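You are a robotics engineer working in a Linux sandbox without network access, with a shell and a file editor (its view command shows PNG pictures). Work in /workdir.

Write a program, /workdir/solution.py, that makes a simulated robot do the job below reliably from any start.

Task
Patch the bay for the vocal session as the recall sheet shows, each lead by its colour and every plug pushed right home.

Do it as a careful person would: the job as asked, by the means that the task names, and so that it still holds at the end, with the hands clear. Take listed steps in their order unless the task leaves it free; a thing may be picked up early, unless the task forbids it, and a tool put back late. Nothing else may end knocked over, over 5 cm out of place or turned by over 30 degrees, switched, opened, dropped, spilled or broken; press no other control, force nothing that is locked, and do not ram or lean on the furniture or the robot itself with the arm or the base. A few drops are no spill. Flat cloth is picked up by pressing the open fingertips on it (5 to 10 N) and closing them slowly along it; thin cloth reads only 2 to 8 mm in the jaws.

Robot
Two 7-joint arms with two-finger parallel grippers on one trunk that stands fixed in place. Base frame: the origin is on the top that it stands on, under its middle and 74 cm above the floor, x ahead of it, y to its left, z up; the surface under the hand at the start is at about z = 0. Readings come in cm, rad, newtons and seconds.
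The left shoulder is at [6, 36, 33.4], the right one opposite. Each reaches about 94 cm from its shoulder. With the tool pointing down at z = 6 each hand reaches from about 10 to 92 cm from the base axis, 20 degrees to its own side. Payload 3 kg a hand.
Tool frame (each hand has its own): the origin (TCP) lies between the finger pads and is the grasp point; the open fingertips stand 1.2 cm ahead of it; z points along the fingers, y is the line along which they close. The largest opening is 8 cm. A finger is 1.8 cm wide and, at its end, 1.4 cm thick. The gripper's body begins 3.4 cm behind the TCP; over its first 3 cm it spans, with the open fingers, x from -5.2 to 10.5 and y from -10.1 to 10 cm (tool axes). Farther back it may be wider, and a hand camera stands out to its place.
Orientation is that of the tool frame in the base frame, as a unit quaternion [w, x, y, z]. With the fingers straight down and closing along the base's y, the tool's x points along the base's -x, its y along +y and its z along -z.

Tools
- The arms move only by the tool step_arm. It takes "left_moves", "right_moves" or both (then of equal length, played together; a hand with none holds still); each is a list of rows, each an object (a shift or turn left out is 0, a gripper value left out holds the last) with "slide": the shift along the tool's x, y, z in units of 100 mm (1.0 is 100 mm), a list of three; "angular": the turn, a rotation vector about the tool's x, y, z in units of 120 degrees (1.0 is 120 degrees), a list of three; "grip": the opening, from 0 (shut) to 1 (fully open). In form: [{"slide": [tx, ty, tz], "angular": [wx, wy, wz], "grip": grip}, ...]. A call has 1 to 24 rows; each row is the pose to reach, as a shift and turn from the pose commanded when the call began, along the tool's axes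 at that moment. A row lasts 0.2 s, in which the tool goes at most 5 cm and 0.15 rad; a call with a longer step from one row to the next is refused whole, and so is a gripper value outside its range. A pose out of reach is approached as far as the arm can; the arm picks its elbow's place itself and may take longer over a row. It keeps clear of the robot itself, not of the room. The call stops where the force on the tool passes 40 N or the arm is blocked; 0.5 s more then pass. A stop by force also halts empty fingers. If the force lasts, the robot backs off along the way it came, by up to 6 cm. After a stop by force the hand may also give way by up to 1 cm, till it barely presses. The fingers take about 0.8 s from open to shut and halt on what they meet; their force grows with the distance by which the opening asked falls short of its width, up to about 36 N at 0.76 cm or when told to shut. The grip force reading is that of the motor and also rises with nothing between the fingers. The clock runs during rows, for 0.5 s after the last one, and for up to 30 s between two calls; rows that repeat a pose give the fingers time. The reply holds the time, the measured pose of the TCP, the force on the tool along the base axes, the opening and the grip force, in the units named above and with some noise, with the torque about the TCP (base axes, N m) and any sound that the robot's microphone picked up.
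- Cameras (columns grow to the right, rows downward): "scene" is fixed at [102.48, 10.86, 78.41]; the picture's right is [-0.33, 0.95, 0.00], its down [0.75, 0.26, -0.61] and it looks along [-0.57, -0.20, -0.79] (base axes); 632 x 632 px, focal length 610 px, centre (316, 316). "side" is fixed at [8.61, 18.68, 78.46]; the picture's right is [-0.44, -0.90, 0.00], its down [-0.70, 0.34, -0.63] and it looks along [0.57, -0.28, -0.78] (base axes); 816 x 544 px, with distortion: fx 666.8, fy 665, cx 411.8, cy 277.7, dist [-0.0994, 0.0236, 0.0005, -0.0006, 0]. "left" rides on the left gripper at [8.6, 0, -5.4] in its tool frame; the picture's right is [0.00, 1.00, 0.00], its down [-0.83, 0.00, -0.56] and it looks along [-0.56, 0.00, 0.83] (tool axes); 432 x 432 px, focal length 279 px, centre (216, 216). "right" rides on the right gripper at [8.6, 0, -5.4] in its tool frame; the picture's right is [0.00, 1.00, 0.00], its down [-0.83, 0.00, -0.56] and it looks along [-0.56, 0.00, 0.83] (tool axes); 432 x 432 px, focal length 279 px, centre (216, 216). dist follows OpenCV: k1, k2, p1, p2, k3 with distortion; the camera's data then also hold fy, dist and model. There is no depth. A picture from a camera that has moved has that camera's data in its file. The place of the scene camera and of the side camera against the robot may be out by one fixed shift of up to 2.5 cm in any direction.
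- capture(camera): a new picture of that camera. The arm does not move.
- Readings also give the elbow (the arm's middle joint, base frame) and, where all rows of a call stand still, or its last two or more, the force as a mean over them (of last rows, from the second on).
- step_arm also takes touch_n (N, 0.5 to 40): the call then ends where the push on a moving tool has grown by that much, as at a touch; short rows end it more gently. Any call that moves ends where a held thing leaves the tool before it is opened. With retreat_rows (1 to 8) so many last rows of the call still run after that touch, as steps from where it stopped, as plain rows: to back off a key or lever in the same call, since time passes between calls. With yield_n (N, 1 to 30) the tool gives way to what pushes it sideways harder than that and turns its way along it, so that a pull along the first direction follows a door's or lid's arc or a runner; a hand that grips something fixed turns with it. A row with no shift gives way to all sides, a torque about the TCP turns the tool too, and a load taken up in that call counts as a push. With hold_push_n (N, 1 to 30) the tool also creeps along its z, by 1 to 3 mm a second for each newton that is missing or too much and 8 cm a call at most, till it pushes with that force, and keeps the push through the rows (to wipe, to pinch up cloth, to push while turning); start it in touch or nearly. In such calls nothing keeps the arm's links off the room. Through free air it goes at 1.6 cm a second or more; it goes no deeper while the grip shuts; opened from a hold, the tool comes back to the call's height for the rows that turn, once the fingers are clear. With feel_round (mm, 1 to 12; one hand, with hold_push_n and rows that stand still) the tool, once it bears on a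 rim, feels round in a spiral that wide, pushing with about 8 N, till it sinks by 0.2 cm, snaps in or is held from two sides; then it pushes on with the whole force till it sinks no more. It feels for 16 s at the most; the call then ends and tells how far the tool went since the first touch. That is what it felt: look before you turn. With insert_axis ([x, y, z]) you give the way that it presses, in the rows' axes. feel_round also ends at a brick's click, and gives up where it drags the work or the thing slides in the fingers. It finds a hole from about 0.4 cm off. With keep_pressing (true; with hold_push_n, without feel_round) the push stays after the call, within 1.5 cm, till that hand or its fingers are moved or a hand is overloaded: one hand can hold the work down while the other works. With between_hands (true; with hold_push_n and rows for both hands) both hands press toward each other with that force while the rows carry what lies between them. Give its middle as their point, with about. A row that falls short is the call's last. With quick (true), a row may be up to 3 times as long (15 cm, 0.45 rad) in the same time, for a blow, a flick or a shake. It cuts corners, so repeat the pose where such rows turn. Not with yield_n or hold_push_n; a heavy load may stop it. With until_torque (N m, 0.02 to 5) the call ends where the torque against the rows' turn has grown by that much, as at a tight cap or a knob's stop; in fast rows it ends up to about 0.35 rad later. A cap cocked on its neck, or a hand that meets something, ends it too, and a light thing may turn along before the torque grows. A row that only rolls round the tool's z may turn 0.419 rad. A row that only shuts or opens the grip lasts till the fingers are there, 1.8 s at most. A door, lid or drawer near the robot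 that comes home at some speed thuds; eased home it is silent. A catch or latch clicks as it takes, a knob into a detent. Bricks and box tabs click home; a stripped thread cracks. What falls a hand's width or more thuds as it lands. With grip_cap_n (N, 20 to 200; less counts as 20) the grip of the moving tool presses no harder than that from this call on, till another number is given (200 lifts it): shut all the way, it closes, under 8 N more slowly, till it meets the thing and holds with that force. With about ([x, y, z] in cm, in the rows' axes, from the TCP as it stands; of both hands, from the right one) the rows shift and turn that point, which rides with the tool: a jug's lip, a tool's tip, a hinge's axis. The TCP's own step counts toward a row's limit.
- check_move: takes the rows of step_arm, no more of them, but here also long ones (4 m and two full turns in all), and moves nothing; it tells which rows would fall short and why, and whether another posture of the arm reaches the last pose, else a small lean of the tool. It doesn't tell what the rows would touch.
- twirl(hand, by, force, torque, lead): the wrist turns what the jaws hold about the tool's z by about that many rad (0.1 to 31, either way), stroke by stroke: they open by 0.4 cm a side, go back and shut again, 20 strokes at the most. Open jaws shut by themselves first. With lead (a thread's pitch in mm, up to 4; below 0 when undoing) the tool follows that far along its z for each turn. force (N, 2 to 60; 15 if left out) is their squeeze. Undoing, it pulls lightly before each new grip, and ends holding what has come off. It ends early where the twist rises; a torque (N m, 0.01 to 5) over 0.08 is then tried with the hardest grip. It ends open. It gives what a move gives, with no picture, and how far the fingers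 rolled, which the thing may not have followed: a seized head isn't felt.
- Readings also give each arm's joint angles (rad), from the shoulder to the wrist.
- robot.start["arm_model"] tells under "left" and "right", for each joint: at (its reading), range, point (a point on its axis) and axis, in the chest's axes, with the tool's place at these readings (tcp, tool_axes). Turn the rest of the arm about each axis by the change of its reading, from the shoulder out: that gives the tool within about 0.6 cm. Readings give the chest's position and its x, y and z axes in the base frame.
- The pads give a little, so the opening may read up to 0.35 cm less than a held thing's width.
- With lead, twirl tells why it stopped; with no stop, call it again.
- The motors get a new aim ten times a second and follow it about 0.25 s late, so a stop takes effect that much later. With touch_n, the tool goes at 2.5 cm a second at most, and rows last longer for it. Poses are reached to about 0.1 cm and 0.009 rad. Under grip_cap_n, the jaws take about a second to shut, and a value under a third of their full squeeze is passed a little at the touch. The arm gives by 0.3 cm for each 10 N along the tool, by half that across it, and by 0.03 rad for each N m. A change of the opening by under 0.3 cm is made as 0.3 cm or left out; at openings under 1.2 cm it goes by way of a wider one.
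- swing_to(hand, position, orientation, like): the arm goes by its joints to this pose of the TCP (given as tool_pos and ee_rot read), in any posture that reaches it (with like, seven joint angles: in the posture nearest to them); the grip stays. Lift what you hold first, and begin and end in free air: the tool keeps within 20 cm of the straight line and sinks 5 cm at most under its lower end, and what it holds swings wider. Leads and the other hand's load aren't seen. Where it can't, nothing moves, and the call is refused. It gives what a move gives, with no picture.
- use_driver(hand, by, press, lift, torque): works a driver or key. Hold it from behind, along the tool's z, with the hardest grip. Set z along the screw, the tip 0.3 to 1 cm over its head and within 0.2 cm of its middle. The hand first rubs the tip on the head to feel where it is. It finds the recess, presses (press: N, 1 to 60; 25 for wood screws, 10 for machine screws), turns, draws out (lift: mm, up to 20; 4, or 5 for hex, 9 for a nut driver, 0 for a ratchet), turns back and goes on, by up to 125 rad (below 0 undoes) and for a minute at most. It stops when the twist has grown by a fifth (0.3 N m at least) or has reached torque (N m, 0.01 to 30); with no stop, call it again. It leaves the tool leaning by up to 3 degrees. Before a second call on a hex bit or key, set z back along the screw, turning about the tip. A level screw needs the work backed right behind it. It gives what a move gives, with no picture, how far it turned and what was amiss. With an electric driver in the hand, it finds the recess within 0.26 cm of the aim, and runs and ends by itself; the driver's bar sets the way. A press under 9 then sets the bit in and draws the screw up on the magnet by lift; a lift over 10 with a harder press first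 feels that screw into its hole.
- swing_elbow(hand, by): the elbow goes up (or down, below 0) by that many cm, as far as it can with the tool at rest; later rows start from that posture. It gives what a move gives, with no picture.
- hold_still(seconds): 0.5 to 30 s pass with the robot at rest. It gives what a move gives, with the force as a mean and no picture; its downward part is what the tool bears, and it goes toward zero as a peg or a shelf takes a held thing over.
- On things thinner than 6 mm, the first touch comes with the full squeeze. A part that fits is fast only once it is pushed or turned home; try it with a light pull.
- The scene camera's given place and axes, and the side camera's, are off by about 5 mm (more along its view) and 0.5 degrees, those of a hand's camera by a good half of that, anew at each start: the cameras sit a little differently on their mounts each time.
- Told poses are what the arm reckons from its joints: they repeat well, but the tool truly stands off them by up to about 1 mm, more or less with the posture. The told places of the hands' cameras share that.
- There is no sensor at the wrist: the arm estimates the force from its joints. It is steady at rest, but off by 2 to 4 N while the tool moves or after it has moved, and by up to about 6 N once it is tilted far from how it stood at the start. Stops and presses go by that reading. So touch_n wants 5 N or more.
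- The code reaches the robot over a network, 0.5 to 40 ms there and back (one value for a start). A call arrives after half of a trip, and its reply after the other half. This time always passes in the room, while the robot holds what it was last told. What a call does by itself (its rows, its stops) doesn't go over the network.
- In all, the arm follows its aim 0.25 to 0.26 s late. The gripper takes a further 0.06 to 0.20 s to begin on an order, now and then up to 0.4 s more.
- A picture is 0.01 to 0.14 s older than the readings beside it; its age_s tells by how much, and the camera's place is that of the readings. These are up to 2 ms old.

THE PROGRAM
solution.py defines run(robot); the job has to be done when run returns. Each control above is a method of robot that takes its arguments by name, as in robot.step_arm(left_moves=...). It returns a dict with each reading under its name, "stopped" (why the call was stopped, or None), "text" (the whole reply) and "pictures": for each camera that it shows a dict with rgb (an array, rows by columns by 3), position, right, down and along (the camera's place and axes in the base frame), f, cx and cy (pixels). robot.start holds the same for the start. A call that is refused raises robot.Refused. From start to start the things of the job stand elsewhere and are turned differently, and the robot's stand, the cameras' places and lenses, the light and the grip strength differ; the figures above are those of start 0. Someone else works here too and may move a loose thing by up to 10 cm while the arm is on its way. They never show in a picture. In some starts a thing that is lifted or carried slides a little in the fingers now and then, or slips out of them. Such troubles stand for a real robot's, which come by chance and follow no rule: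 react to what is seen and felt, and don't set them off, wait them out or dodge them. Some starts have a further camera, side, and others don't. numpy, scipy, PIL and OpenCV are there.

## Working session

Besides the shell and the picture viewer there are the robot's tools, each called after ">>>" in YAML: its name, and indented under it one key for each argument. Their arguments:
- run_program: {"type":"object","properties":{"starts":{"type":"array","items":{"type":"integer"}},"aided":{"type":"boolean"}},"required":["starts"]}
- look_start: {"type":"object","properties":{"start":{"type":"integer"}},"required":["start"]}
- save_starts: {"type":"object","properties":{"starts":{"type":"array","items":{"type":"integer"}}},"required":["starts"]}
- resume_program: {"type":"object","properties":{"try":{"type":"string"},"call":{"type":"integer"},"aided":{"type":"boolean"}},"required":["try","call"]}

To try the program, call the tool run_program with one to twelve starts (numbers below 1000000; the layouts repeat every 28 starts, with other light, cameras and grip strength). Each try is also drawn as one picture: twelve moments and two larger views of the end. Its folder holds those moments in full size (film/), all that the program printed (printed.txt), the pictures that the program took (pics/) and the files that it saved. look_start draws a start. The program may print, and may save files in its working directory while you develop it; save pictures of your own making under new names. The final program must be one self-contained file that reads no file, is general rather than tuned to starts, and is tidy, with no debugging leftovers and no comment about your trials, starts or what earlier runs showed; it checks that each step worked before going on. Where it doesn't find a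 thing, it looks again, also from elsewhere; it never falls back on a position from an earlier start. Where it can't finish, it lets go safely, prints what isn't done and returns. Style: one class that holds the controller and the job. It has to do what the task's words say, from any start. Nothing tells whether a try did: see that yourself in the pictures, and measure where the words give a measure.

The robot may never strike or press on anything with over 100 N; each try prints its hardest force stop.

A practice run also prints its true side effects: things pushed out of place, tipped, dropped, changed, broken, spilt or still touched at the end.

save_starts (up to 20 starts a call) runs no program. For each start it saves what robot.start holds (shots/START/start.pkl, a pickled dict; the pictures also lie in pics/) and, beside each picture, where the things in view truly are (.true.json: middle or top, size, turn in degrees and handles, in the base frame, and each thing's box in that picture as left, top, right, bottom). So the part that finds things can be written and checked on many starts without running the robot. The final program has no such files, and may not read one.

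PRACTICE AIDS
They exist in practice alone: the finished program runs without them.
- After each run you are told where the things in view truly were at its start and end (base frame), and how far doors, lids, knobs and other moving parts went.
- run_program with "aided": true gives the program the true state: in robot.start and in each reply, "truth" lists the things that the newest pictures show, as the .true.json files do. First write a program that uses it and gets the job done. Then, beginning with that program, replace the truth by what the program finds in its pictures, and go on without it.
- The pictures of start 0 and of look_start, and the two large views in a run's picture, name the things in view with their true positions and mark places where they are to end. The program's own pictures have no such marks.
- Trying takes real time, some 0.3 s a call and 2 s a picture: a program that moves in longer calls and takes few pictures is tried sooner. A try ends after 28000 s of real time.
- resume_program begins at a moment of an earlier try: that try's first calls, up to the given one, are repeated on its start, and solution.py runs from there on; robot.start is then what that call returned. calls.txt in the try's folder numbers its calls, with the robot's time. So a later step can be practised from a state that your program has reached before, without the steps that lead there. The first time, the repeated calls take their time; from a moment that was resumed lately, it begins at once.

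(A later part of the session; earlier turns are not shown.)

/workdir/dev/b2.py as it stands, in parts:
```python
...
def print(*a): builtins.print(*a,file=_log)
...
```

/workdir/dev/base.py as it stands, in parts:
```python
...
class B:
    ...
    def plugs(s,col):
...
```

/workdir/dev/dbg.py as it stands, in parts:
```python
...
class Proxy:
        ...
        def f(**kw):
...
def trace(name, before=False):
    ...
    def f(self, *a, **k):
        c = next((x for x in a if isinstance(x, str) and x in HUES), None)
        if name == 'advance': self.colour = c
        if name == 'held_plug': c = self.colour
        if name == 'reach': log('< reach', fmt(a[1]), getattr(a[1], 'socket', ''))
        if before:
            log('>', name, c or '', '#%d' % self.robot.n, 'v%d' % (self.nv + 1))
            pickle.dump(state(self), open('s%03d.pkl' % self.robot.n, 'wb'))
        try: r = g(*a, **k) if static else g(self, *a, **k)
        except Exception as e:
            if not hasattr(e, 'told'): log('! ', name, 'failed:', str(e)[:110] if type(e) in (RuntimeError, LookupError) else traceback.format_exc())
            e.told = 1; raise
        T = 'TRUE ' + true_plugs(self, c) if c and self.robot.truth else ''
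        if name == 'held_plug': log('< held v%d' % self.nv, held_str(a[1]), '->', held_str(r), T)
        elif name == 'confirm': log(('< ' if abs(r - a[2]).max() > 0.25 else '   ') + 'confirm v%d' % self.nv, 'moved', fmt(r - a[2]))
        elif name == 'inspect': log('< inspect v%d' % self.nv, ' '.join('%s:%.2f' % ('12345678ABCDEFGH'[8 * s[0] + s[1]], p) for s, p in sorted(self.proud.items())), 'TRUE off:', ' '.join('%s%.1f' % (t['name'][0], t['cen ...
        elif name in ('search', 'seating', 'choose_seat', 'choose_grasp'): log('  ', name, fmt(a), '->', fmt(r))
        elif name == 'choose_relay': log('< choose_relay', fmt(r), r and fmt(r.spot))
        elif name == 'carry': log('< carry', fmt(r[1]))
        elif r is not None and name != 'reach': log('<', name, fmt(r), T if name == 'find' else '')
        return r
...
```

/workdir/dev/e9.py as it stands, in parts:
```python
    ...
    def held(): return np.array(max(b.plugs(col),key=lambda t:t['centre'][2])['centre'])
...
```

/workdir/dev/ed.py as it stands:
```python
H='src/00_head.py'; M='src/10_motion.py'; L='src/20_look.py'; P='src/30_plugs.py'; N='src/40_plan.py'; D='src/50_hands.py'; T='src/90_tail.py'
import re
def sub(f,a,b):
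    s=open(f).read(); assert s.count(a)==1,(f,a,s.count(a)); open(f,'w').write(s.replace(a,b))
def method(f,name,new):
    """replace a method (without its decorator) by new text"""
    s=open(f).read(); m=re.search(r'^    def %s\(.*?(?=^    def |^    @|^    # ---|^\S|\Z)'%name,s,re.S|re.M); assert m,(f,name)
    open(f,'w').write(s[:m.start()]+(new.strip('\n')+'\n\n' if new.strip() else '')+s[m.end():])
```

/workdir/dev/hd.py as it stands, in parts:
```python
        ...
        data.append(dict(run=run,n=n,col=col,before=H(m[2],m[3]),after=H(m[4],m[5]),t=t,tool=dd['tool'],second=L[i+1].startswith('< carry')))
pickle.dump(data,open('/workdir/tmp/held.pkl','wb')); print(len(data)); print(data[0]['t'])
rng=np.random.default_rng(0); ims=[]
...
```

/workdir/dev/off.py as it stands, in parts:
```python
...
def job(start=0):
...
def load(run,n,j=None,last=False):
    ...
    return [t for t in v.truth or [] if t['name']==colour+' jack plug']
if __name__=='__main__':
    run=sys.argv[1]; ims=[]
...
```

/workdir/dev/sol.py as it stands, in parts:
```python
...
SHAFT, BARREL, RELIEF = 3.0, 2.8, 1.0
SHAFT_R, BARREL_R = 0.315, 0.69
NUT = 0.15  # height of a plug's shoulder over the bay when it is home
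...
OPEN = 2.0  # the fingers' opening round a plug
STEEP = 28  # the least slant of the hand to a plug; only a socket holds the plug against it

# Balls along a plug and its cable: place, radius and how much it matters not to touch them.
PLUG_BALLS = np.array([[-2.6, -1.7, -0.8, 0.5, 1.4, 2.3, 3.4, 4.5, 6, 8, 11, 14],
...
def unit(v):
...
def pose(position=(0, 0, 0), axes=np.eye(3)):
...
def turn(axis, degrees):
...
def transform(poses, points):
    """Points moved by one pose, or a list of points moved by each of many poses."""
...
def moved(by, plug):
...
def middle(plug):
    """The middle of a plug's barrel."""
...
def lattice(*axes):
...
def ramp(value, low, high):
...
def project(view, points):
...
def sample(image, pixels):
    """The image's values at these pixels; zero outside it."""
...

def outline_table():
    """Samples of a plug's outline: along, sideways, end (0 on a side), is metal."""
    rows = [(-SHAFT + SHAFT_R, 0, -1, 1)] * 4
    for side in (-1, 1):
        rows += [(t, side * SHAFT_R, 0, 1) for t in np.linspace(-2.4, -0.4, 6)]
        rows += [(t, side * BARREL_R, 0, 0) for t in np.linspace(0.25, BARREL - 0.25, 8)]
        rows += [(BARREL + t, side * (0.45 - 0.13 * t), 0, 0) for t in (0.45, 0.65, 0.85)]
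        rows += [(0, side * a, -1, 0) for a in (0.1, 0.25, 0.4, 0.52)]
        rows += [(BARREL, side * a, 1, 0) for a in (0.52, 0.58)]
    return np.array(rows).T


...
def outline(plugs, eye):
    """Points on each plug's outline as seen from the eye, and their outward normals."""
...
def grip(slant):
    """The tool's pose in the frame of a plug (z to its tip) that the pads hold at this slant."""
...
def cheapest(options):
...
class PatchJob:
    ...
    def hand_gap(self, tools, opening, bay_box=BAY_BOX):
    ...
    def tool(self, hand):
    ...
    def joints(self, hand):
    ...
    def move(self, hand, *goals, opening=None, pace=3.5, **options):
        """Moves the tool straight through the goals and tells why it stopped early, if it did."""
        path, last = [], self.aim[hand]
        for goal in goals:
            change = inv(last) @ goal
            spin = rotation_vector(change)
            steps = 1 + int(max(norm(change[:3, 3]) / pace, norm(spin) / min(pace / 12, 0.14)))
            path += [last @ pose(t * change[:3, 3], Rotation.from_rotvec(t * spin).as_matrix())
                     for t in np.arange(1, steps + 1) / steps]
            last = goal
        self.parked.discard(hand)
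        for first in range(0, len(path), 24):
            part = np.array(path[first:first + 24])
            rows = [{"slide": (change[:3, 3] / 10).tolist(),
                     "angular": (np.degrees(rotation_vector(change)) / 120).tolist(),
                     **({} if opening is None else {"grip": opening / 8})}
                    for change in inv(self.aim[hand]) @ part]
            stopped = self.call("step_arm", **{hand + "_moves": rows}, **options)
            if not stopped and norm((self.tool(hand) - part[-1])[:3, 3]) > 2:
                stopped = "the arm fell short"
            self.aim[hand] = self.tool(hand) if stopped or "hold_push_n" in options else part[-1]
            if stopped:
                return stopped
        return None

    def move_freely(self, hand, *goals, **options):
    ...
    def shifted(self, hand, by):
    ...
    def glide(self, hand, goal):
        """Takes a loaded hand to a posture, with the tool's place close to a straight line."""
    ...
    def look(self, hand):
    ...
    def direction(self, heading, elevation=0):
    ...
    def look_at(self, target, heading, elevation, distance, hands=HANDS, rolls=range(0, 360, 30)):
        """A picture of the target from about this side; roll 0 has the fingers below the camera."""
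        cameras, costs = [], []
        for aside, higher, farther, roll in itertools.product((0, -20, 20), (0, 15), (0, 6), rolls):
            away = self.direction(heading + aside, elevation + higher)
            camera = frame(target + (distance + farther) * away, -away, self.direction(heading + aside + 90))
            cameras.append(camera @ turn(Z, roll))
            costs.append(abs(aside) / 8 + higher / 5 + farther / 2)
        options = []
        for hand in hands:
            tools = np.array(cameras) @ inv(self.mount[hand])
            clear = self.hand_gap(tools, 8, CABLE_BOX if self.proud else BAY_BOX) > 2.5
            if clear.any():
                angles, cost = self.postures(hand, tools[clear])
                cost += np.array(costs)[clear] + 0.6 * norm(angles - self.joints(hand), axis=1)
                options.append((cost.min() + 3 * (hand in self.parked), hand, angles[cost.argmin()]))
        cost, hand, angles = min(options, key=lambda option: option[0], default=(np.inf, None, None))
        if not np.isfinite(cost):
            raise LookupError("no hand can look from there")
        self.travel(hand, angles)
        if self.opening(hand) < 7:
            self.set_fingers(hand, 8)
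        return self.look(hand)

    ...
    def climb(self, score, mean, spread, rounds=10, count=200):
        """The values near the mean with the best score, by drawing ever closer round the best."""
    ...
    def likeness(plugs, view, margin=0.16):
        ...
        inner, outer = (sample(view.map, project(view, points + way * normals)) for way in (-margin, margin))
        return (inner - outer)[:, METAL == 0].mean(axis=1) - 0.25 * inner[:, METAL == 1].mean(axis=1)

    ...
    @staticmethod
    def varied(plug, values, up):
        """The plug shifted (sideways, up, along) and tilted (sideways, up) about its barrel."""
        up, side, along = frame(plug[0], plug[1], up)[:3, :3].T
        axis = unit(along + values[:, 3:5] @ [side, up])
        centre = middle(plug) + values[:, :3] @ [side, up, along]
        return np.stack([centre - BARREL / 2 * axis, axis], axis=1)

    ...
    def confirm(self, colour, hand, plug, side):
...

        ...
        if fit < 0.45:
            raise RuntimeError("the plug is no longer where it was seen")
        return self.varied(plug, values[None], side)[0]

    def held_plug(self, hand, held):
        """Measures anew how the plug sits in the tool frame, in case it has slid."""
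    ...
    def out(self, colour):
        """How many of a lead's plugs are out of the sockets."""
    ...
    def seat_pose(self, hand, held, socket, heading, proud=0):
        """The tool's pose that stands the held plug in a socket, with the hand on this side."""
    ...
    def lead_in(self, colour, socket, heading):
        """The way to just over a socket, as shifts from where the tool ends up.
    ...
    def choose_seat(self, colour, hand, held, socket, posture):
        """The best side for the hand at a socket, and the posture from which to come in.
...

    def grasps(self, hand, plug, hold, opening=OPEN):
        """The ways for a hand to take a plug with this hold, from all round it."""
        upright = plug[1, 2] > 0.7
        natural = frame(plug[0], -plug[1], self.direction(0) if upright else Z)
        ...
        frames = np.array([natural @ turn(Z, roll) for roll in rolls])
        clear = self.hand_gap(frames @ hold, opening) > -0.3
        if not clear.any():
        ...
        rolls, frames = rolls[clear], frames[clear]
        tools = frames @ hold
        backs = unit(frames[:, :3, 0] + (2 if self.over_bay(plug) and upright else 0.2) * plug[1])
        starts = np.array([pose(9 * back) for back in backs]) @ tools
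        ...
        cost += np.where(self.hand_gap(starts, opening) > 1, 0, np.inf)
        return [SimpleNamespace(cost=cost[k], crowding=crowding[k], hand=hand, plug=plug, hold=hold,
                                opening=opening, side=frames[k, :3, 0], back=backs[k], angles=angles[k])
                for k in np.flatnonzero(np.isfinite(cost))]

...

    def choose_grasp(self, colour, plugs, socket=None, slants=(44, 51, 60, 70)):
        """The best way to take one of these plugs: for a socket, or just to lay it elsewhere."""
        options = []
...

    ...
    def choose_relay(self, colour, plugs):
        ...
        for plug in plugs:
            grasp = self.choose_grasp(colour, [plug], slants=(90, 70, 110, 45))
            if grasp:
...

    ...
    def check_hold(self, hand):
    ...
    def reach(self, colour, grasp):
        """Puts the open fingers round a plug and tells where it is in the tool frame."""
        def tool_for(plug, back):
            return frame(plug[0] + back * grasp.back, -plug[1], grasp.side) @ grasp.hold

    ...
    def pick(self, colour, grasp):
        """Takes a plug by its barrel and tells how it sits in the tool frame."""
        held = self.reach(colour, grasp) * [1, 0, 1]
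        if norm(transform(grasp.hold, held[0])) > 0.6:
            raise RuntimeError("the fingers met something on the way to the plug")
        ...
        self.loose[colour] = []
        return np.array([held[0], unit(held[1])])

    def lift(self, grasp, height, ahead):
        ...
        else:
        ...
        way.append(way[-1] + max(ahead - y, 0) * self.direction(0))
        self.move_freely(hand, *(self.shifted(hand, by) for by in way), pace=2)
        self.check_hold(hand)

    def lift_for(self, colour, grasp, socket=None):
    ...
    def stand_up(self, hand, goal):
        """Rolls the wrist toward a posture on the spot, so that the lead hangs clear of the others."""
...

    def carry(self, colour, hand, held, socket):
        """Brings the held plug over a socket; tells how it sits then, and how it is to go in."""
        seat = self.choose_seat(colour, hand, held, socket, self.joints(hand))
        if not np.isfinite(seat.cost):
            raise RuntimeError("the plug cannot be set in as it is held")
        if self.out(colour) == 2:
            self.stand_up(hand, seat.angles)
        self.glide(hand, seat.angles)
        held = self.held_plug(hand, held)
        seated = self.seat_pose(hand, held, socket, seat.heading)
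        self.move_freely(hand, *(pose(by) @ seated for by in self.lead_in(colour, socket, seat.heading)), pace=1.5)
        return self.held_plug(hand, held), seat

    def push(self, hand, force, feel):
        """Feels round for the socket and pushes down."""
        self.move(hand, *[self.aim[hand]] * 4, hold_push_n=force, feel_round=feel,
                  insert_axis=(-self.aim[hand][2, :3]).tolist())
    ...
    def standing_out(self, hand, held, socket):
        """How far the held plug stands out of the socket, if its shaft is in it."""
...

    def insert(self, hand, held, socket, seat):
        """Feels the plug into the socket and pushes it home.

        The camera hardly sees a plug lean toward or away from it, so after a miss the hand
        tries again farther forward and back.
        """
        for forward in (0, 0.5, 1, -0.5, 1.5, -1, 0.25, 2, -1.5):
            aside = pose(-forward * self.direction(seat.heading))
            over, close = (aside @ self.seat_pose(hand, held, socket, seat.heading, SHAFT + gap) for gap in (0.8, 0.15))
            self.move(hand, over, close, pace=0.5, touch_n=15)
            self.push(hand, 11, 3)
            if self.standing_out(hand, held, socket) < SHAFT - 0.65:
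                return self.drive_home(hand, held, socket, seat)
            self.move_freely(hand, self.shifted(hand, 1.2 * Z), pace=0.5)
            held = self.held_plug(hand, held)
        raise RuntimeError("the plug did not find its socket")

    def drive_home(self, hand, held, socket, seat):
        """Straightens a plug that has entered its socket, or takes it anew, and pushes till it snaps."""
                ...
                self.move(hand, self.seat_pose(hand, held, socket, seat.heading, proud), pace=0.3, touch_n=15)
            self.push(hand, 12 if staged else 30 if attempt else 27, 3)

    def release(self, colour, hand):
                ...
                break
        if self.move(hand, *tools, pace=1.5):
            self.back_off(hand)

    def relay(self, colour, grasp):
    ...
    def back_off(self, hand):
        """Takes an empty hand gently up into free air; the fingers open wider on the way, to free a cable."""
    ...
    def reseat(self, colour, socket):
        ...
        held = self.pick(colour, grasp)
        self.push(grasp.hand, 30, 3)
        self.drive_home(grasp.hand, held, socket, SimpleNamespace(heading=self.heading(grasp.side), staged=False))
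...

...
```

View /workdir/tmp/m.png

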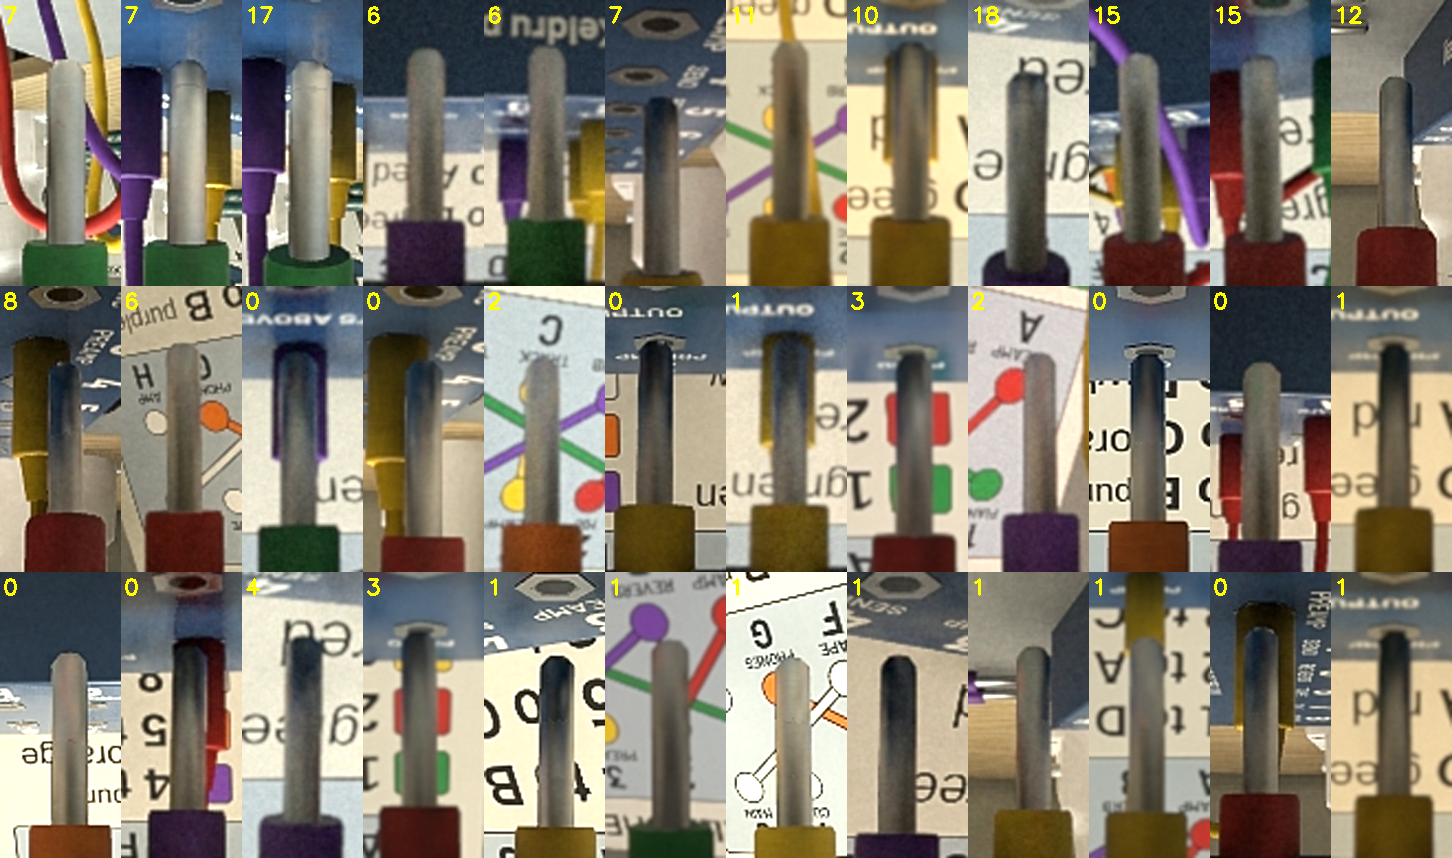

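```bash
cd /workdir/dev; sed -n 203,218p src/00_head.py; sed -n '/def climb/,/^    def /p;/def develop/,/^    def /p' src/20_look.py; sed -n '/^def sample/,/^def /p' src/00_head.py
```

```text
def outline(plugs, eye):
    """Points on each plug's outline as seen from the eye, and their outward normals."""
    shoulder, axis = plugs[:, None, 0], plugs[:, None, 1]
    spine = shoulder + ALONG[:, None] * axis
    sight = unit(spine - eye)
    slant = (sight * axis).sum(axis=-1, keepdims=True)
    across = unit(np.cross(axis, shoulder - eye))
    normals = np.where(END[:, None] == 0, np.sign(SIDEWAYS)[:, None] * across,
                       END[:, None] * unit(axis - slant * sight))
    rim = -END * (1 - METAL) * np.sqrt(np.maximum(BARREL_R ** 2 - SIDEWAYS ** 2, 0))
    points = (spine + SIDEWAYS[:, None] * across + np.sign(slant) * rim[:, None] * np.cross(across, axis)
              + (SHAFT_R * METAL * abs(END))[:, None] * normals)
    return points, normals


def grip(slant):
    def develop(self, view):
        """Applies the camera's calibration and white balance, and masks the fingers out."""
        view.camera = view.told @ self.correction[view.name]
        view.rgb = (view.raw / self.grey[view.name]).astype(np.float32)
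        view.shades = np.log(blur(view.raw, 0.8) + 10)
        view.clear = np.ones(view.raw.shape[:2], np.float32)
        if view.name in HANDS:
            for box in hand_boxes(view.opening)[:6]:
                corners = project(view, transform(view.tool, lattice(*box.T)))
                cv2.fillConvexPoly(view.clear, cv2.convexHull(corners.astype(np.int32)), 0)
        return view

    def look(self, hand):
    def climb(self, score, mean, spread, rounds=10, count=200):
        """The values near the mean with the best score, by drawing ever closer round the best."""
        scatter = np.diag(np.square(spread))
        for _ in range(rounds):
            values = self.random.multivariate_normal(mean, scatter, count)
            best = values[np.argsort(-score(values))[:count // 10]]
            scatter = 0.3 * scatter + 0.7 * np.cov(best.T)
            mean = best.mean(axis=0)
        return mean, score(mean[None])[0]

    def sheet_pose(self, view):
def sample(image, pixels):
    """The image's values at these pixels; zero outside it."""
    flat = np.clip(pixels.reshape(-1, 2), -9, 9999).astype(np.float32)
    padded = np.pad(flat, ((0, -len(flat) % 1024), (0, 0))).reshape(-1, 1024, 2)
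    values = cv2.remap(image.astype(np.float32, copy=False), padded, None, cv2.INTER_LINEAR)
    return values.reshape(-1, *image.shape[2:])[:len(flat)].reshape(pixels.shape[:-1] + image.shape[2:])


def blur(image, sigma):
```

```bash
cd /workdir/dev; cat > hf.py <<'EOF'
from off import *
data=pickle.load(open('/workdir/tmp/held.pkl','rb'))
rng=np.random.default_rng(0)
sel=[x for x in data if x['t']['tilt']>=5]+[x for x in data if x['t']['tilt']<5][::4]
j=job()
for x in sel:
    d=pickle.load(open(f"/workdir/runs/{x['run']}/v{x['n']:03d}.pkl",'rb')); vars(j).update(d['state']); x['v']=load(x['run'],x['n'],j)[1]
def table(T=0.16,C=0.3,w=(.12,.18,.2,.25,.25),L=3.0):
    G=[[(-L,s,-1,0,T) for s in (0.03,0.1)],
       [(-L+C*t,T+(SHAFT_R-T)*t,-.46,.89,0) for t in (.25,.5,.75)],
       [(t,SHAFT_R,0,1,0) for t in np.linspace(-2.6,-.3,8)],
       [(0,s,-1,0,BARREL_R) for s in (.42,.5,.58)],
       [(t,BARREL_R,0,1,0) for t in np.linspace(.15,1.0,6)]]
    r=np.array([(*row,wk/len(g)/2) for g,wk in zip(G,w) for row in g])
    return np.vstack([r,r*[1,-1,1,-1,1,1]]).T
def edges(plugs,view,tab,sat,m):
    al,si,na,ns,rim,w=tab; eye=view.camera[:3,3]
    sh,ax=plugs[:,None,0],plugs[:,None,1]
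    spine=sh+al[:,None]*ax; across=unit(np.cross(ax,sh-eye))
    sl=np.sign(((spine-eye)*ax).sum(-1,keepdims=True))
    pts=spine+si[:,None]*across+sl*np.sqrt(np.maximum(rim**2-si**2,0))[:,None]*np.cross(across,ax)
    nr=na[:,None]*ax+ns[:,None]*across
    a,b=(sample(view.shades,project(view,pts+k*nr)) for k in (-m,m))
    return np.log1p(norm(a-b,axis=2)/sat)@w
def est(x,tab,sat=.15,m=.04,sc=(0.08,0.1,0.3,0.02,0.06),wt=(.03,.08,.03,.03,.03)):
    view=x['v']; e=moved(view.tool,x['before']); side=view.tool[:3,:3]@(X-Z)
    e=np.array([e[0]+0.8*e[1],e[1]])
    def P(v):
        p=j.varied(e,v,side); p[:,0]-=0.8*p[:,1]; return p
    score=lambda v: edges(P(v),view,tab,sat,m)-np.log1p((v/sc)**2)@wt
    grid=lattice([0],np.arange(-.3,.31,.15),np.arange(-1.2,1.2,.04),[0],np.arange(-.5,.51,.04))
    v,s=j.climb(score,grid[score(grid).argmax()],[.04,.08,.04,.012,.04])
    return P(v[None])[0],s
def ev(name,tab,**k):
    E=[]
    for x in sel:
        p,s=est(x,tab,**k); E.append((x['t']['tilt'],np.degrees(np.arccos(p[1,2])),np.degrees(np.arcsin(p[1]@unit(x['v'].tool[:3,0]*[1,1,0]))),s))
    E=np.array(E); big=E[:,0]>=5; er=E[:,1]-E[:,0]
    print(name,'big: med %.1f mad %.1f n>5: %d/%d'%(np.median(er[big]),np.median(abs(er[big])),(abs(er[big])>5).sum(),big.sum()),'| zero: bias %.1f mad %.1f n>4 %d n>7 %d/%d'%(np.median(E[E[:,0]<=1,2]),np.median(abs(er[~big])),(abs(er[~big])>4).sum(),(abs(er[~big])>7).sum(),(~big).sum()),flush=True)
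    return E
if __name__=='__main__':
    t=time.time(); E=ev('base',table()); print(time.time()-t)
    print(' '.join('%d:%.0f'%(a,c) for a,b,c,s in E))
EOF
python3 hf.py
```

```text
base big: med -2.0 mad 3.9 n>5: 11/29 | zero: bias -0.7 mad 0.7 n>4 0 n>7 0/137
15.51287031173706
5:-7 5:-6 7:-5 7:-5 17:-31 5:-10 6:-8 6:-8 5:0 7:-0 11:-14 10:-2 5:-7 18:-11 15:-20 15:-8 12:7 8:2 6:-4 6:0 5:-1 13:-17 14:-17 8:-8 8:-4 10:-4 7:-9 6:-4 14:1 1:-2 0:-1 1:-2 1:-1 1:-4 1:0 0:-2 0:-3 1:-2 0:0 1:-1 0:-2 0:-2 1:-0 1:-0 0:-3 0:0 0:-0 1:1 3:0 0:-1 0:1 1:-4 0:1 0:1 1:2 0:-1 4:-3 4:-3 0:-0 1:0 1:-4 0:-1 0:-0 0:-2 1:0 1:-0 0:-2 1:-0 0:-1 0:-1 0:-1 1:-2 0:-1 3:-3 0:-1 1:-4 1:-0 0:-3 0:-2 0:-3 2:2 1:-1 1:-1 0:-1 1:-1 1:-2 1:-0 1:-3 1:-1 1:1 4:-2 1:-1 2:-3 0:1 1:3 1:2 0:-1 2:3 4:-1 2:2 0:0 0:-1 0:-3 0:2 0:1 0:1 2:1 1:1 0:0 1:-2 2:-1 4:-2 0:0 1:1 1:-1 1:2 3:-4 1:0 2:1 0:0 0:0 4:-3 1:-1 1:2 1:-1 1:1 0:-1 1:1 0:1 1:-1 1:0 0:-1 1:-2 1:-2 3:-2 1:-2 2:-0 1:0 1:0 1:-2 0:-2 1:-2 0:-0 1:-1 1:1 0:-1 0:-1 2:-1 1:-1 0:-0 0:-1 1:-2 1:1 1:1 1:-0 1:-0 1:-1 1:-3 2:-1 1:1 0:-1 1:0 0:-0 0:0 2:2 1:-1
```

```bash
cd /workdir/dev; cat > hf2.py <<'EOF'
from hf import *
tab=table()
for x in sel[:29]:
    v=x['v']; p,s=est(x,tab); e=moved(v.tool,x['before']); f=unit(v.tool[:3,0]*[1,1,0]); B=np.array([f,np.cross(Z,f),Z])
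    c=lambda p:p[0]+.4*p[1]
    print(x['run'][:3],x['run'][9:],x['n'],x['col'][0],'2nd' if x['second'] else '   ','T',x['t']['tilt'],'est %.0f'%np.degrees(np.arcsin(p[1]@f)),'prior %.0f'%np.degrees(np.arcsin(e[1]@f)),'dC true',B@(x['t']['centre']-c(e)),'est',B@(c(p)-c(e)),'%.2f'%s)
ev('weak pitch',tab,wt=(.03,.08,.03,.03,.015))
ev('strong up',tab,wt=(.03,.2,.03,.03,.015))
ev('T.12',table(T=.12),wt=(.03,.2,.03,.03,.015))
ev('T.2',table(T=.2),wt=(.03,.2,.03,.03,.015))
ev('sat.05',tab,sat=.05,wt=(.03,.2,.03,.03,.015))
EOF
python3 hf2.py
```

```text
017 15 21 y     T 5 est -7 prior -0 dC true [ 0.16 -0.01 -0.08] est [ 0.2  -0.01 -0.03] 1.61
017 20 34 r     T 5 est -6 prior -0 dC true [ 0.24  0.03 -0.13] est [ 0.19  0.02 -0.06] 2.04
017 25 84 g     T 7 est -5 prior -0 dC true [ 0.21  0.   -0.02] est [0.16 0.02 0.01] 1.64
017 25 85 g 2nd T 7 est -5 prior -1 dC true [ 0.17 -0.04 -0.02] est [0.14 0.02 0.01] 1.69
017 25 86 g     T 17 est -31 prior -0 dC true [ 0.53 -0.09  0.12] est [ 0.91 -0.    0.28] 1.79
017 3 42 r     T 5 est -10 prior 0 dC true [ 0.17  0.1  -0.07] est [ 0.29  0.05 -0.03] 1.85
018 12 42 p     T 6 est -8 prior -0 dC true [ 0.13  0.04 -0.04] est [0.24 0.03 0.02] 1.83
018 12 77 g     T 6 est -8 prior -0 dC true [ 0.19  0.03 -0.03] est [0.27 0.04 0.06] 1.73
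018 13 24 y     T 5 est 0 prior 0 dC true [-0.14  0.    0.02] est [-0.01  0.02  0.06] 1.48
018 13 25 y 2nd T 7 est -0 prior 0 dC true [-0.05  0.01  0.06] est [-0.01  0.    0.03] 1.83
018 23 24 y     T 11 est -14 prior 0 dC true [ 0.51  0.02 -0.16] est [ 0.45  0.01 -0.1 ] 1.52
018 23 25 y 2nd T 10 est -2 prior -0 dC true [ 0.56 -0.03 -0.09] est [ 0.05  0.01 -0.06] 1.60
018 23 41 r     T 5 est -7 prior -0 dC true [ 0.36  0.06 -0.23] est [ 0.22 -0.   -0.09] 1.73
018 26 45 p     T 18 est -11 prior -0 dC true [ 0.55 -0.07  0.25] est [0.35 0.02 0.21] 1.95
018 26 409 r     T 15 est -20 prior -0 dC true [0.57 0.02 0.03] est [0.67 0.03 0.08] 1.68
018 26 410 r 2nd T 15 est -8 prior -0 dC true [ 0.58 -0.03  0.02] est [ 0.24  0.05 -0.  ] 1.62
018 3 32 r     T 12 est 7 prior -0 dC true [0.32 0.02 0.03] est [-0.21 -0.02  0.1 ] 1.79
018 3 33 r 2nd T 8 est 2 prior 0 dC true [ 0.46  0.02 -0.05] est [-0.04  0.02 -0.02] 1.83
018 4 36 r     T 6 est -4 prior 0 dC true [ 0.13  0.05 -0.23] est [ 0.12  0.01 -0.24] 1.73
019 22 19 y     T 6 est 0 prior 0 dC true [ 0.02 -0.02  0.06] est [ 0.01 -0.03  0.07] 1.27
019 22 20 y 2nd T 5 est -1 prior -0 dC true [ 0.05 -0.04 -0.04] est [ 0.04 -0.01  0.03] 1.45
019 23 24 y     T 13 est -17 prior -0 dC true [ 0.53  0.   -0.1 ] est [ 0.54  0.   -0.11] 1.87
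019 23 25 y 2nd T 14 est -17 prior 0 dC true [ 0.52  0.07 -0.11] est [ 0.55  0.03 -0.09] 2.06
019 23 100 y     T 8 est -8 prior -0 dC true [ 0.32 -0.02 -0.04] est [ 0.25 -0.01 -0.  ] 1.65
019 23 101 y 2nd T 8 est -4 prior 0 dC true [ 0.36  0.05 -0.02] est [0.15 0.   0.03] 2.06
019 23 102 y     T 10 est -4 prior -0 dC true [0.47 0.09 0.02] est [0.15 0.   0.09] 2.04
019 4 32 r     T 7 est -9 prior 0 dC true [ 0.18 -0.08 -0.08] est [ 0.29 -0.07  0.03] 1.59
019 4 33 r 2nd T 6 est -4 prior -0 dC true [ 0.22  0.03 -0.03] est [ 0.13  0.03 -0.  ] 1.61
019 4 34 r     T 14 est 1 prior -0 dC true [0.36 0.04 0.16] est [-0.04  0.03  0.17] 1.64
weak pitch big: med -1.1 mad 4.1 n>5: 11/29 | zero: bias -0.8 mad 0.8 n>4 3 n>7 1/137
strong up big: med -1.2 mad 4.1 n>5: 9/29 | zero: bias -0.7 mad 0.8 n>4 1 n>7 1/137
T.12 big: med -0.4 mad 4.2 n>5: 11/29 | zero: bias -1.5 mad 1.0 n>4 10 n>7 1/137
T.2 big: med 0.0 mad 3.5 n>5: 9/29 | zero: bias -0.0 mad 0.7 n>4 1 n>7 0/137
sat.05 big: med -0.0 mad 4.2 n>5: 9/29 | zero: bias -0.7 mad 0.8 n>4 2 n>7 1/137
```

```bash
cd /workdir/dev; cat > hf3.py <<'EOF'
from hf import *
byn={(x['run'],x['n']):x for x in data}
S=[x for x in data if x['second'] and (x['run'],x['n']-1) in byn]
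S=[x for x in S if x['t']['tilt']>=4]+[x for x in S if x['t']['tilt']<4][::3]
for x0 in S:
  for x in (x0,byn[x0['run'],x0['n']-1]):
    if 'v' not in x:
        d=pickle.load(open(f"/workdir/runs/{x['run']}/v{x['n']:03d}.pkl",'rb')); vars(j).update(d['state']); x['v']=load(x['run'],x['n'],j)[1]
def ev2(name,tab,**k):
    E=[]
    for x in S:
        a=byn[x['run'],x['n']-1]; p,_=est(a,tab,**k); h=moved(inv(a['v'].tool),p)
        p,_=est(dict(x,before=h),tab,**k); v=x['v']; f=unit(v.tool[:3,0]*[1,1,0])
        true=f@x['t']['centre']+3.4*np.sin(np.radians(x['t']['tilt'])); tip=lambda p:f@(p[0]-3*p[1])
        E.append((x['t']['tilt'],true-tip(moved(v.tool,x['after'])),true-tip(moved(v.tool,h)),true-tip(p)))
    E=np.array(E); big=E[:,0]>=4; z=E[:,0]<=1
    print(name,'zero: mean',E[z,1:].mean(0),'sd',E[z,1:].std(0),'n>.4',(abs(E[z,1:])>.4).sum(0),z.sum(),'big',' '.join('%d:%.1f/%.1f/%.1f'%tuple(e) for e in E[big]),flush=True)
ev2('a',table(T=.18))
ev2('b',table(T=.18),wt=(.03,.04,.03,.03,.03))
ev2('c',table(T=.18,w=(.08,.14,.25,.18,.35)),wt=(.03,.05,.03,.03,.02),m=.03)
ev2('d',table(T=.18),wt=(.03,.05,.03,.03,.03),sat=.5)
EOF
python3 hf3.py
```

```text
a zero: mean [0.06 0.02 0.04] sd [0.07 0.1  0.18] n>.4 [0 0 6] 77 big 4:0.3/-0.3/-0.2 7:0.6/0.2/0.2 4:0.4/-0.1/0.2 4:0.3/-0.1/-0.2 7:0.4/0.2/0.4 4:0.4/0.1/0.1 10:1.1/-0.0/-0.2 4:0.4/0.2/0.2 15:1.4/-0.1/-0.0 8:0.9/1.3/1.1 4:0.4/0.2/0.0 4:0.2/0.1/0.3 5:0.4/0.3/0.2 14:1.3/-0.2/-0.2 8:0.8/0.2/0.3 6:0.5/-0.1/-0.1
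b zero: mean [0.06 0.02 0.05] sd [0.07 0.1  0.18] n>.4 [0 0 6] 77 big 4:0.3/-0.3/-0.2 7:0.6/0.2/0.2 4:0.4/-0.1/0.2 4:0.3/-0.1/-0.2 7:0.4/0.2/0.4 4:0.4/0.1/0.1 10:1.1/-0.0/-0.2 4:0.4/0.2/0.2 15:1.4/-0.4/-0.1 8:0.9/1.3/1.1 4:0.4/0.2/0.0 4:0.2/0.2/0.3 5:0.4/0.3/0.2 14:1.3/-0.1/-0.2 8:0.8/0.2/0.3 6:0.5/-0.1/-0.1
c zero: mean [0.06 0.03 0.05] sd [0.07 0.11 0.18] n>.4 [0 0 6] 77 big 4:0.3/0.2/0.1 7:0.6/0.2/0.1 4:0.4/-0.3/0.2 4:0.3/-0.1/-0.1 7:0.4/0.2/0.4 4:0.4/0.0/0.0 10:1.1/0.0/0.1 4:0.4/0.2/0.3 15:1.4/1.4/2.6 8:0.9/1.2/1.1 4:0.4/0.2/0.1 4:0.2/0.2/0.3 5:0.4/0.3/0.3 14:1.3/-0.1/-0.1 8:0.8/0.2/0.4 6:0.5/-0.0/-0.0
d zero: mean [0.06 0.03 0.05] sd [0.07 0.09 0.16] n>.4 [0 0 5] 77 big 4:0.3/-0.2/-0.1 7:0.6/0.2/0.2 4:0.4/0.3/0.3 4:0.3/0.1/-0.0 7:0.4/0.2/0.4 4:0.4/0.1/0.1 10:1.1/0.1/-0.0 4:0.4/0.3/0.3 15:1.4/1.4/1.1 8:0.9/1.2/1.1 4:0.4/0.2/0.1 4:0.2/0.3/0.3 5:0.4/0.3/0.2 14:1.3/-0.1/-0.1 8:0.8/0.5/0.4 6:0.5/0.1/0.0
```

```bash
cd /workdir/dev; sed -i 's/^ev2(.*//; s/def ev2(name,tab,\*\*k):/def ev2(name,tab,w2,**k):/; s/est(dict(x,before=h),tab,\*\*k)/est(dict(x,before=h),tab,wt=w2)/' hf3.py; cat >> hf3.py <<'EOF'
for w in (.06,.1,.15): ev2(str(w),table(T=.18),(.03,.15,.05,.03,w))
EOF
python3 hf3.py
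```

```text
0.06 zero: mean [0.06 0.02 0.05] sd [0.07 0.1  0.16] n>.4 [0 0 4] 77 big 4:0.3/-0.3/-0.2 7:0.6/0.2/0.2 4:0.4/-0.1/0.1 4:0.3/-0.1/-0.2 7:0.4/0.2/0.4 4:0.4/0.1/0.1 10:1.1/-0.0/-0.0 4:0.4/0.2/0.2 15:1.4/-0.1/-0.0 8:0.9/1.3/1.2 4:0.4/0.2/0.1 4:0.2/0.1/0.3 5:0.4/0.3/0.3 14:1.3/-0.2/-0.2 8:0.8/0.2/0.2 6:0.5/-0.1/-0.1
0.1 zero: mean [0.06 0.02 0.05] sd [0.07 0.1  0.14] n>.4 [0 0 1] 77 big 4:0.3/-0.3/-0.3 7:0.6/0.2/0.2 4:0.4/-0.2/-0.0 4:0.3/-0.1/-0.2 7:0.4/0.2/0.3 4:0.4/0.0/0.1 10:1.1/-0.0/-0.1 4:0.4/0.2/0.2 15:1.4/-0.4/-0.4 8:0.9/1.3/1.2 4:0.4/0.2/0.1 4:0.2/0.1/0.3 5:0.4/0.3/0.2 14:1.3/-0.2/-0.2 8:0.8/0.2/0.2 6:0.5/-0.1/-0.1
0.15 zero: mean [0.06 0.02 0.05] sd [0.07 0.1  0.13] n>.4 [0 0 0] 77 big 4:0.3/-0.3/-0.3 7:0.6/0.2/0.2 4:0.4/-0.2/-0.1 4:0.3/-0.1/-0.2 7:0.4/0.2/0.3 4:0.4/0.1/0.1 10:1.1/-0.0/-0.0 4:0.4/0.2/0.2 15:1.4/-0.1/-0.1 8:0.9/1.3/1.2 4:0.4/0.2/0.1 4:0.2/0.1/0.2 5:0.4/0.3/0.3 14:1.3/-0.2/-0.2 8:0.8/0.2/0.2 6:0.5/-0.1/-0.1
```

```bash
cd /workdir/dev; rm -rf ../tmp/src019; cp -r src ../tmp/src019; grep -n "outline(\|ALONG\|SIDEWAYS\|METAL\|END\b" src/*.py dbg.py off.py | grep -v "^src/00" | cut -c1-140; cat > x1.py <<'EOF'
from ed import *
import re
s=open(H).read()
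a=s.index('def outline_table'); b=s.index('def grip(')
s=s[:a]+'''def outline(plugs, eye, samples=WHOLE_PLUG):
    """Points on each plug's outline as seen from the eye, and their outward normals."""
    along, sideways, lengthwise, outward, rim = np.vstack([samples, samples * [1, -1, 1, -1, 1]]).T[..., None]
    shoulder, axis = plugs[:, None, 0], plugs[:, None, 1]
    spine = shoulder + along * axis
    sight = unit(spine - eye)
    slant = (sight * axis).sum(axis=-1, keepdims=True)
    across = unit(np.cross(axis, shoulder - eye))
    bulge = -np.sign(slant) * lengthwise * np.sqrt(np.maximum(rim ** 2 - sideways ** 2, 0))
    return (spine + sideways * across + bulge * np.cross(across, axis),
            lengthwise * unit(axis - slant * sight) + outward * across)


'''+s[b:]
s=s.replace('''# Balls along a plug''','''# Samples of half a plug's outline: place (along, sideways), normal (likewise), radius of an end face.
WHOLE_PLUG = np.array([(-SHAFT, 0, -1, 0, TIP_R)] * 2
                      + [(along, SHAFT_R, 0, 1, 0) for along in np.linspace(-2.4, -0.4, 6)]
                      + [(0, side, -1, 0, BARREL_R) for side in (0.1, 0.25, 0.4, 0.52)]
                      + [(along, BARREL_R, 0, 1, 0) for along in np.linspace(0.25, BARREL - 0.25, 8)]
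                      + [(BARREL, side, 1, 0, BARREL_R) for side in (0.52, 0.58)]
                      + [(BARREL + along, 0.45 - 0.13 * along, 0, 1, 0) for along in (0.45, 0.65, 0.85)])
METAL = np.tile(WHOLE_PLUG[:, 0] < 0, 2)
PLUG_END = np.array([(-SHAFT, side, -1, 0, TIP_R) for side in (0.02, 0.06, 0.1)]
                    + [(-SHAFT + along, TIP_R + 0.45 * along, -0.46, 0.89, 0) for along in (0.06, 0.12, 0.18, 0.24)]
                    + [(along, SHAFT_R, 0, 1, 0) for along in np.linspace(-2.6, -0.3, 5)]
                    + [(0, side, -1, 0, BARREL_R) for side in np.linspace(0.4, 0.6, 6)]
                    + [(along, BARREL_R, 0, 1, 0) for along in np.linspace(0.15, 1, 6)])

# Balls along a plug''').replace("SHAFT_R, BARREL_R = 0.315, 0.69","TIP_R, SHAFT_R, BARREL_R = 0.18, 0.315, 0.69")
s=s.replace('''STEEP = 28 ''','''SNAG = 13  # a push or pull (N) that shows the moving hand has met something
FELL_SHORT = "the arm fell short"
STEEP = 28 ''')
open(H,'w').write(s)
sub(M,'stopped = "the arm fell short"','stopped = FELL_SHORT')
sub(P,"[:, METAL == 0].mean(axis=1) - 0.25 * inner[:, METAL == 1]","[:, ~METAL].mean(axis=1) - 0.25 * inner[:, METAL]")
sub(P,'''    def varied(plug, values, up):
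        """The plug shifted (sideways, up, along) and tilted (sideways, up) about its barrel."""''','''    def varied(plug, values, up, pivot=BARREL / 2):
        """The plug shifted (sideways, up, along) and tilted (sideways, up) about a point of its barrel."""''')
sub(P,'''        centre = middle(plug) + values[:, :3] @ [side, up, along]
        return np.stack([centre - BARREL / 2 * axis, axis], axis=1)''','''        centre = plug[0] + pivot * along + values[:, :3] @ [side, up, along]
        return np.stack([centre - pivot * axis, axis], axis=1)''')
sub(P,'''            raise RuntimeError("the plug is no longer where it was seen")
''','''            raise RuntimeError("the plug is no longer where it was seen")
        values[2] *= ramp(abs(unit(plug[0] - view.camera[:3, 3]) @ plug[1]), 0.95, 0.7)  # unsure if seen end on
''')
method(P,'held_plug','''    def held_plug(self, hand, held, trust=0.03):
        """Measures anew how the plug sits in the tool frame; it takes this much to doubt its former slant."""
        def score(values):
            points, normals = outline(self.varied(expected, values, side, 2.2), view.camera[:3, 3], PLUG_END)
            inner, outer = (sample(view.shades, project(view, points + way * normals)) for way in (-0.04, 0.04))
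            doubt = np.log1p((values / [0.08, 0.1, 0.3, 0.02, 0.06]) ** 2) @ [0.03, 0.05 + trust, 0.03, 0.03, trust]
            return np.log1p(norm(inner - outer, axis=2) / 0.15).mean(axis=1) - doubt

        view = self.look(hand)
        self.check_hold(hand)
        expected, side = moved(view.tool, held), view.tool[:3, :3] @ (X - Z)
        grid = lattice([0], np.arange(-0.3, 0.31, 0.15), np.arange(-1.2, 1.2, 0.04), [0], np.arange(-0.48, 0.5, 0.04))
        values, _ = self.climb(score, grid[score(grid).argmax()], [0.04, 0.08, 0.04, 0.012, 0.04])
        return moved(inv(view.tool), self.varied(expected, values[None], side, 2.2)[0])
''')
# planner: skewed holds
sub(N,'''        options = []
        for (rank, slant), shy, hand in itertools.product(enumerate(slants), [0] if socket else [0, 0.3], self.bay_for):
            handicap = rank * (rank + 1) + 15 * shy
            if cheapest(options) and cheapest(options).cost < handicap:
                continue
            grasps = [grasp for plug in plugs for grasp in self.grasps(hand, plug, pose(shy * X) @ grip(slant))
''','''        options = []
        for (shy, skew), (rank, slant), hand in itertools.product(makeshifts, enumerate(slants), self.bay_for):
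            handicap = rank * (rank + 1) + 15 * shy + abs(skew) / 5
            if cheapest(options) and cheapest(options).cost < handicap:
                continue
            hold = pose(shy * X + abs(skew) / 100 * Z) @ grip(slant)
            grasps = [grasp for plug in plugs for grasp in self.grasps(hand, plug, hold, skew=skew)
''')
sub(N,'''slants=(44, 51, 60, 70)):
        """The best way to take one of these plugs: for a socket, or just to lay it elsewhere."""''','''slants=(44, 51, 60, 70), makeshifts=((0, 0),)):
        """The best way to take one of these plugs: for a socket, or just to lay it elsewhere.

        A makeshift hold stays so far shy of the usual depth and comes at the plug so many degrees askew.
        """''')
sub(N,'''    def grasps(self, hand, plug, hold, opening=OPEN):
        """The ways for a hand to take a plug with this hold, from all round it."""
''','''    def grasps(self, hand, plug, hold, opening=OPEN, skew=0):
        """The ways for a hand to take a plug with this hold; fingers that come askew turn it as they shut."""
        pads = pose(hold[2, 3] * Z)
        approach = pads @ turn(X, skew) @ inv(pads) @ hold
        opening += 2.5 * abs(np.tan(np.radians(skew)))
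''')
sub(N,"self.hand_gap(frames @ hold, opening)","self.hand_gap(frames @ approach, opening)")
sub(N,"        tools = frames @ hold\n","        tools = frames @ approach\n")
sub(N,'''hand=hand, plug=plug, hold=hold,
''','''hand=hand, plug=plug, hold=hold, approach=approach,
''')
sub(N,"self.choose_grasp(colour, [plug], slants=(90, 70, 110, 45))","self.choose_grasp(colour, [plug], None, (90, 70, 110, 45), lattice([0, 0.3], [0, -30, 30, -52, 52]))")
sub(D,"grasp.side) @ grasp.hold","grasp.side) @ grasp.approach")
sub(D,'''        held = self.reach(colour, grasp) * [1, 0, 1]
        if norm(transform(grasp.hold, held[0])) > 0.6:''','''        held = self.reach(colour, grasp)
        if norm(transform(grasp.approach, held[0])) > 0.6:''')
sub(D,"return np.array([held[0], unit(held[1])])","return np.array([held[0] * [1, 0, 1], unit(held[1] * [1, 0, 1])])")
sub(D,'''        self.move_freely(hand, *(self.shifted(hand, by) for by in way), pace=2)
        self.check_hold(hand)
''','''        first, *rest = (self.shifted(hand, by) for by in way)
        self.move_freely(hand, first, pace=2)
        if self.move(hand, *rest, pace=2, touch_n=SNAG + 3) not in (None, FELL_SHORT):
            raise RuntimeError("the hand or the lead is caught")
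        self.check_hold(hand)
''')
method(D,'carry','''    def carry(self, colour, hand, held, socket):
        """Brings the held plug over a socket; tells how it sits then, and how it is to go in."""
        for attempt in range(3):
            seat = self.choose_seat(colour, hand, held, socket, self.joints(hand))
            if not np.isfinite(seat.cost):
                raise RuntimeError("the plug cannot be set in as it is held")
            if self.out(colour) == 2 and not attempt:
                self.stand_up(hand, seat.angles)
            self.glide(hand, seat.angles)
            before, held = held, self.held_plug(hand, held)
            if norm(held - before) < 0.3:
                break
        seated = self.seat_pose(hand, held, socket, seat.heading)
        self.move_freely(hand, *(pose(by) @ seated for by in self.lead_in(colour, socket, seat.heading)), pace=1.5)
        return self.held_plug(hand, held, trust=0.12), seat
''')
method(D,'push','''    def push(self, hand, force):
        """Feels round for the socket and pushes down; tells whether the plug was felt to go in."""
        felt = self.move(hand, *[self.aim[hand]] * 4, hold_push_n=force, feel_round=3,
                         insert_axis=(-self.aim[hand][2, :3]).tolist())
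        self.check_hold(hand)
        return "sank" in (felt or "")
''')
method(D,'insert','''    def insert(self, hand, held, socket, seat):
        """Feels the plug into the socket and pushes it home.

        The camera is least sure how a plug leans toward or away from it, so after a miss the
        hand tries again farther forward and back.
        """
        for forward in (0, 0.4, -0.4, 0.9, 0, 1.4, -0.9, 0.5, 1.9):
            aside = pose(-forward * self.direction(seat.heading))
            over, close = (aside @ self.seat_pose(hand, held, socket, seat.heading, SHAFT + gap) for gap in (0.8, 0.15))
            self.move(hand, over, close, pace=0.5, touch_n=15)
            depth = 0.65 if self.push(hand, 11) else 1.4
            if self.standing_out(hand, held, socket) < SHAFT - depth:
                return self.drive_home(hand, held, socket, seat)
            self.move_freely(hand, self.shifted(hand, 2.5 * Z), pace=0.5)
            held = self.held_plug(hand, held, trust=0.06)
        raise RuntimeError("the plug did not find its socket")
''')
sub(D,"else 27, 3)","else 27)")
sub(T,"self.push(grasp.hand, 30, 3)","self.push(grasp.hand, 30)")
sub(D,'''        if self.move(hand, *tools, pace=1.5):
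            self.back_off(hand)''','''        if self.move(hand, *tools, pace=1.5, touch_n=SNAG):
            self.unhook(hand)''')
method(D,'back_off','''    def rise(self, hand):
        """Takes an empty hand gently up into free air, and tells whether it got there."""
        away = unit(self.aim[hand][:3, 0] * [1, 1, 0])
        height = np.clip(26 - self.aim[hand][2, 3], 4, 20)
        stopped = self.move(hand, self.shifted(hand, height * (Z + 0.25 * away)), pace=1.5, touch_n=SNAG)
        return stopped in (None, FELL_SHORT)

    def unhook(self, hand):
        """Frees a hand that has caught a cable: it sinks a little, steps aside and rises again."""
        for heading in (0, 0, 90, -90, 180, 0):
            aside = turn(Z, heading)[:3, :3] @ unit(self.aim[hand][:3, 0] * [1, 1, 0])
            self.move(hand, self.shifted(hand, -1.5 * Z), pace=0.5, touch_n=20)
            self.move(hand, self.shifted(hand, 3 * aside), opening=3, pace=0.5, touch_n=SNAG)
            if self.rise(hand):
                return
''')
sub(D,'''            self.back_off(hand)
''','''            self.move(hand, self.shifted(hand, -3 * self.aim[hand][:3, 2] + 2 * Z), pace=0.5, touch_n=SNAG)
            if not self.rise(hand):
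                self.unhook(hand)
''')
EOF
python3 x1.py; grep -n "back_off" src/*.py dbg.py; grep -h "st . (" ../runs/019_start*/log.txt | grep "^ \*" | cut -d'|' -f1 | sed 's/.* w[0-9.]* //; s/(.*//; s/heard.*//' | sort | uniq -c; grep -n "^for name\|trace(" dbg.py | cut -c1-260
```

```text
src/30_plugs.py:6:        points, normals = outline(plugs, view.camera[:3, 3])
src/30_plugs.py:8:        return (inner - outer)[:, METAL == 0].mean(axis=1) - 0.25 * inner[:, METAL == 1].mean(axis=1)
src/30_plugs.py:13:        points, normals = outline(plugs, view.camera[:3, 3])
dbg.py:89:    log('END', fmt(j.proud), '%.0fs' % (time.time() - t))
off.py:20:        for uv in project(v,outline(np.array(p)[None],v.camera[:3,3])[0][0]): cv2.circle(im,tuple(int(x) for x in (uv+.5)*k),1,(25
     12  
     11   
      1 FORCE at 40 N  
    223 sank 
      4 the force on the tool changed by as much as was asked  
39:def trace(name, before=False):
77:for n in ('spot_bay', 'sheet_pose', 'search', 'held_plug', 'seating', 'confirm', 'choose_grasp', 'choose_seat', 'choose_relay', 'choose_with_room', 'carry', 'find', 'inspect', 'insert', 'release', 'reach'): trace(n)
78:for n in ('advance', 'recover', 'relay', 'survey', 'reseat', 'replug', 'make_room'): trace(n, True)
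```

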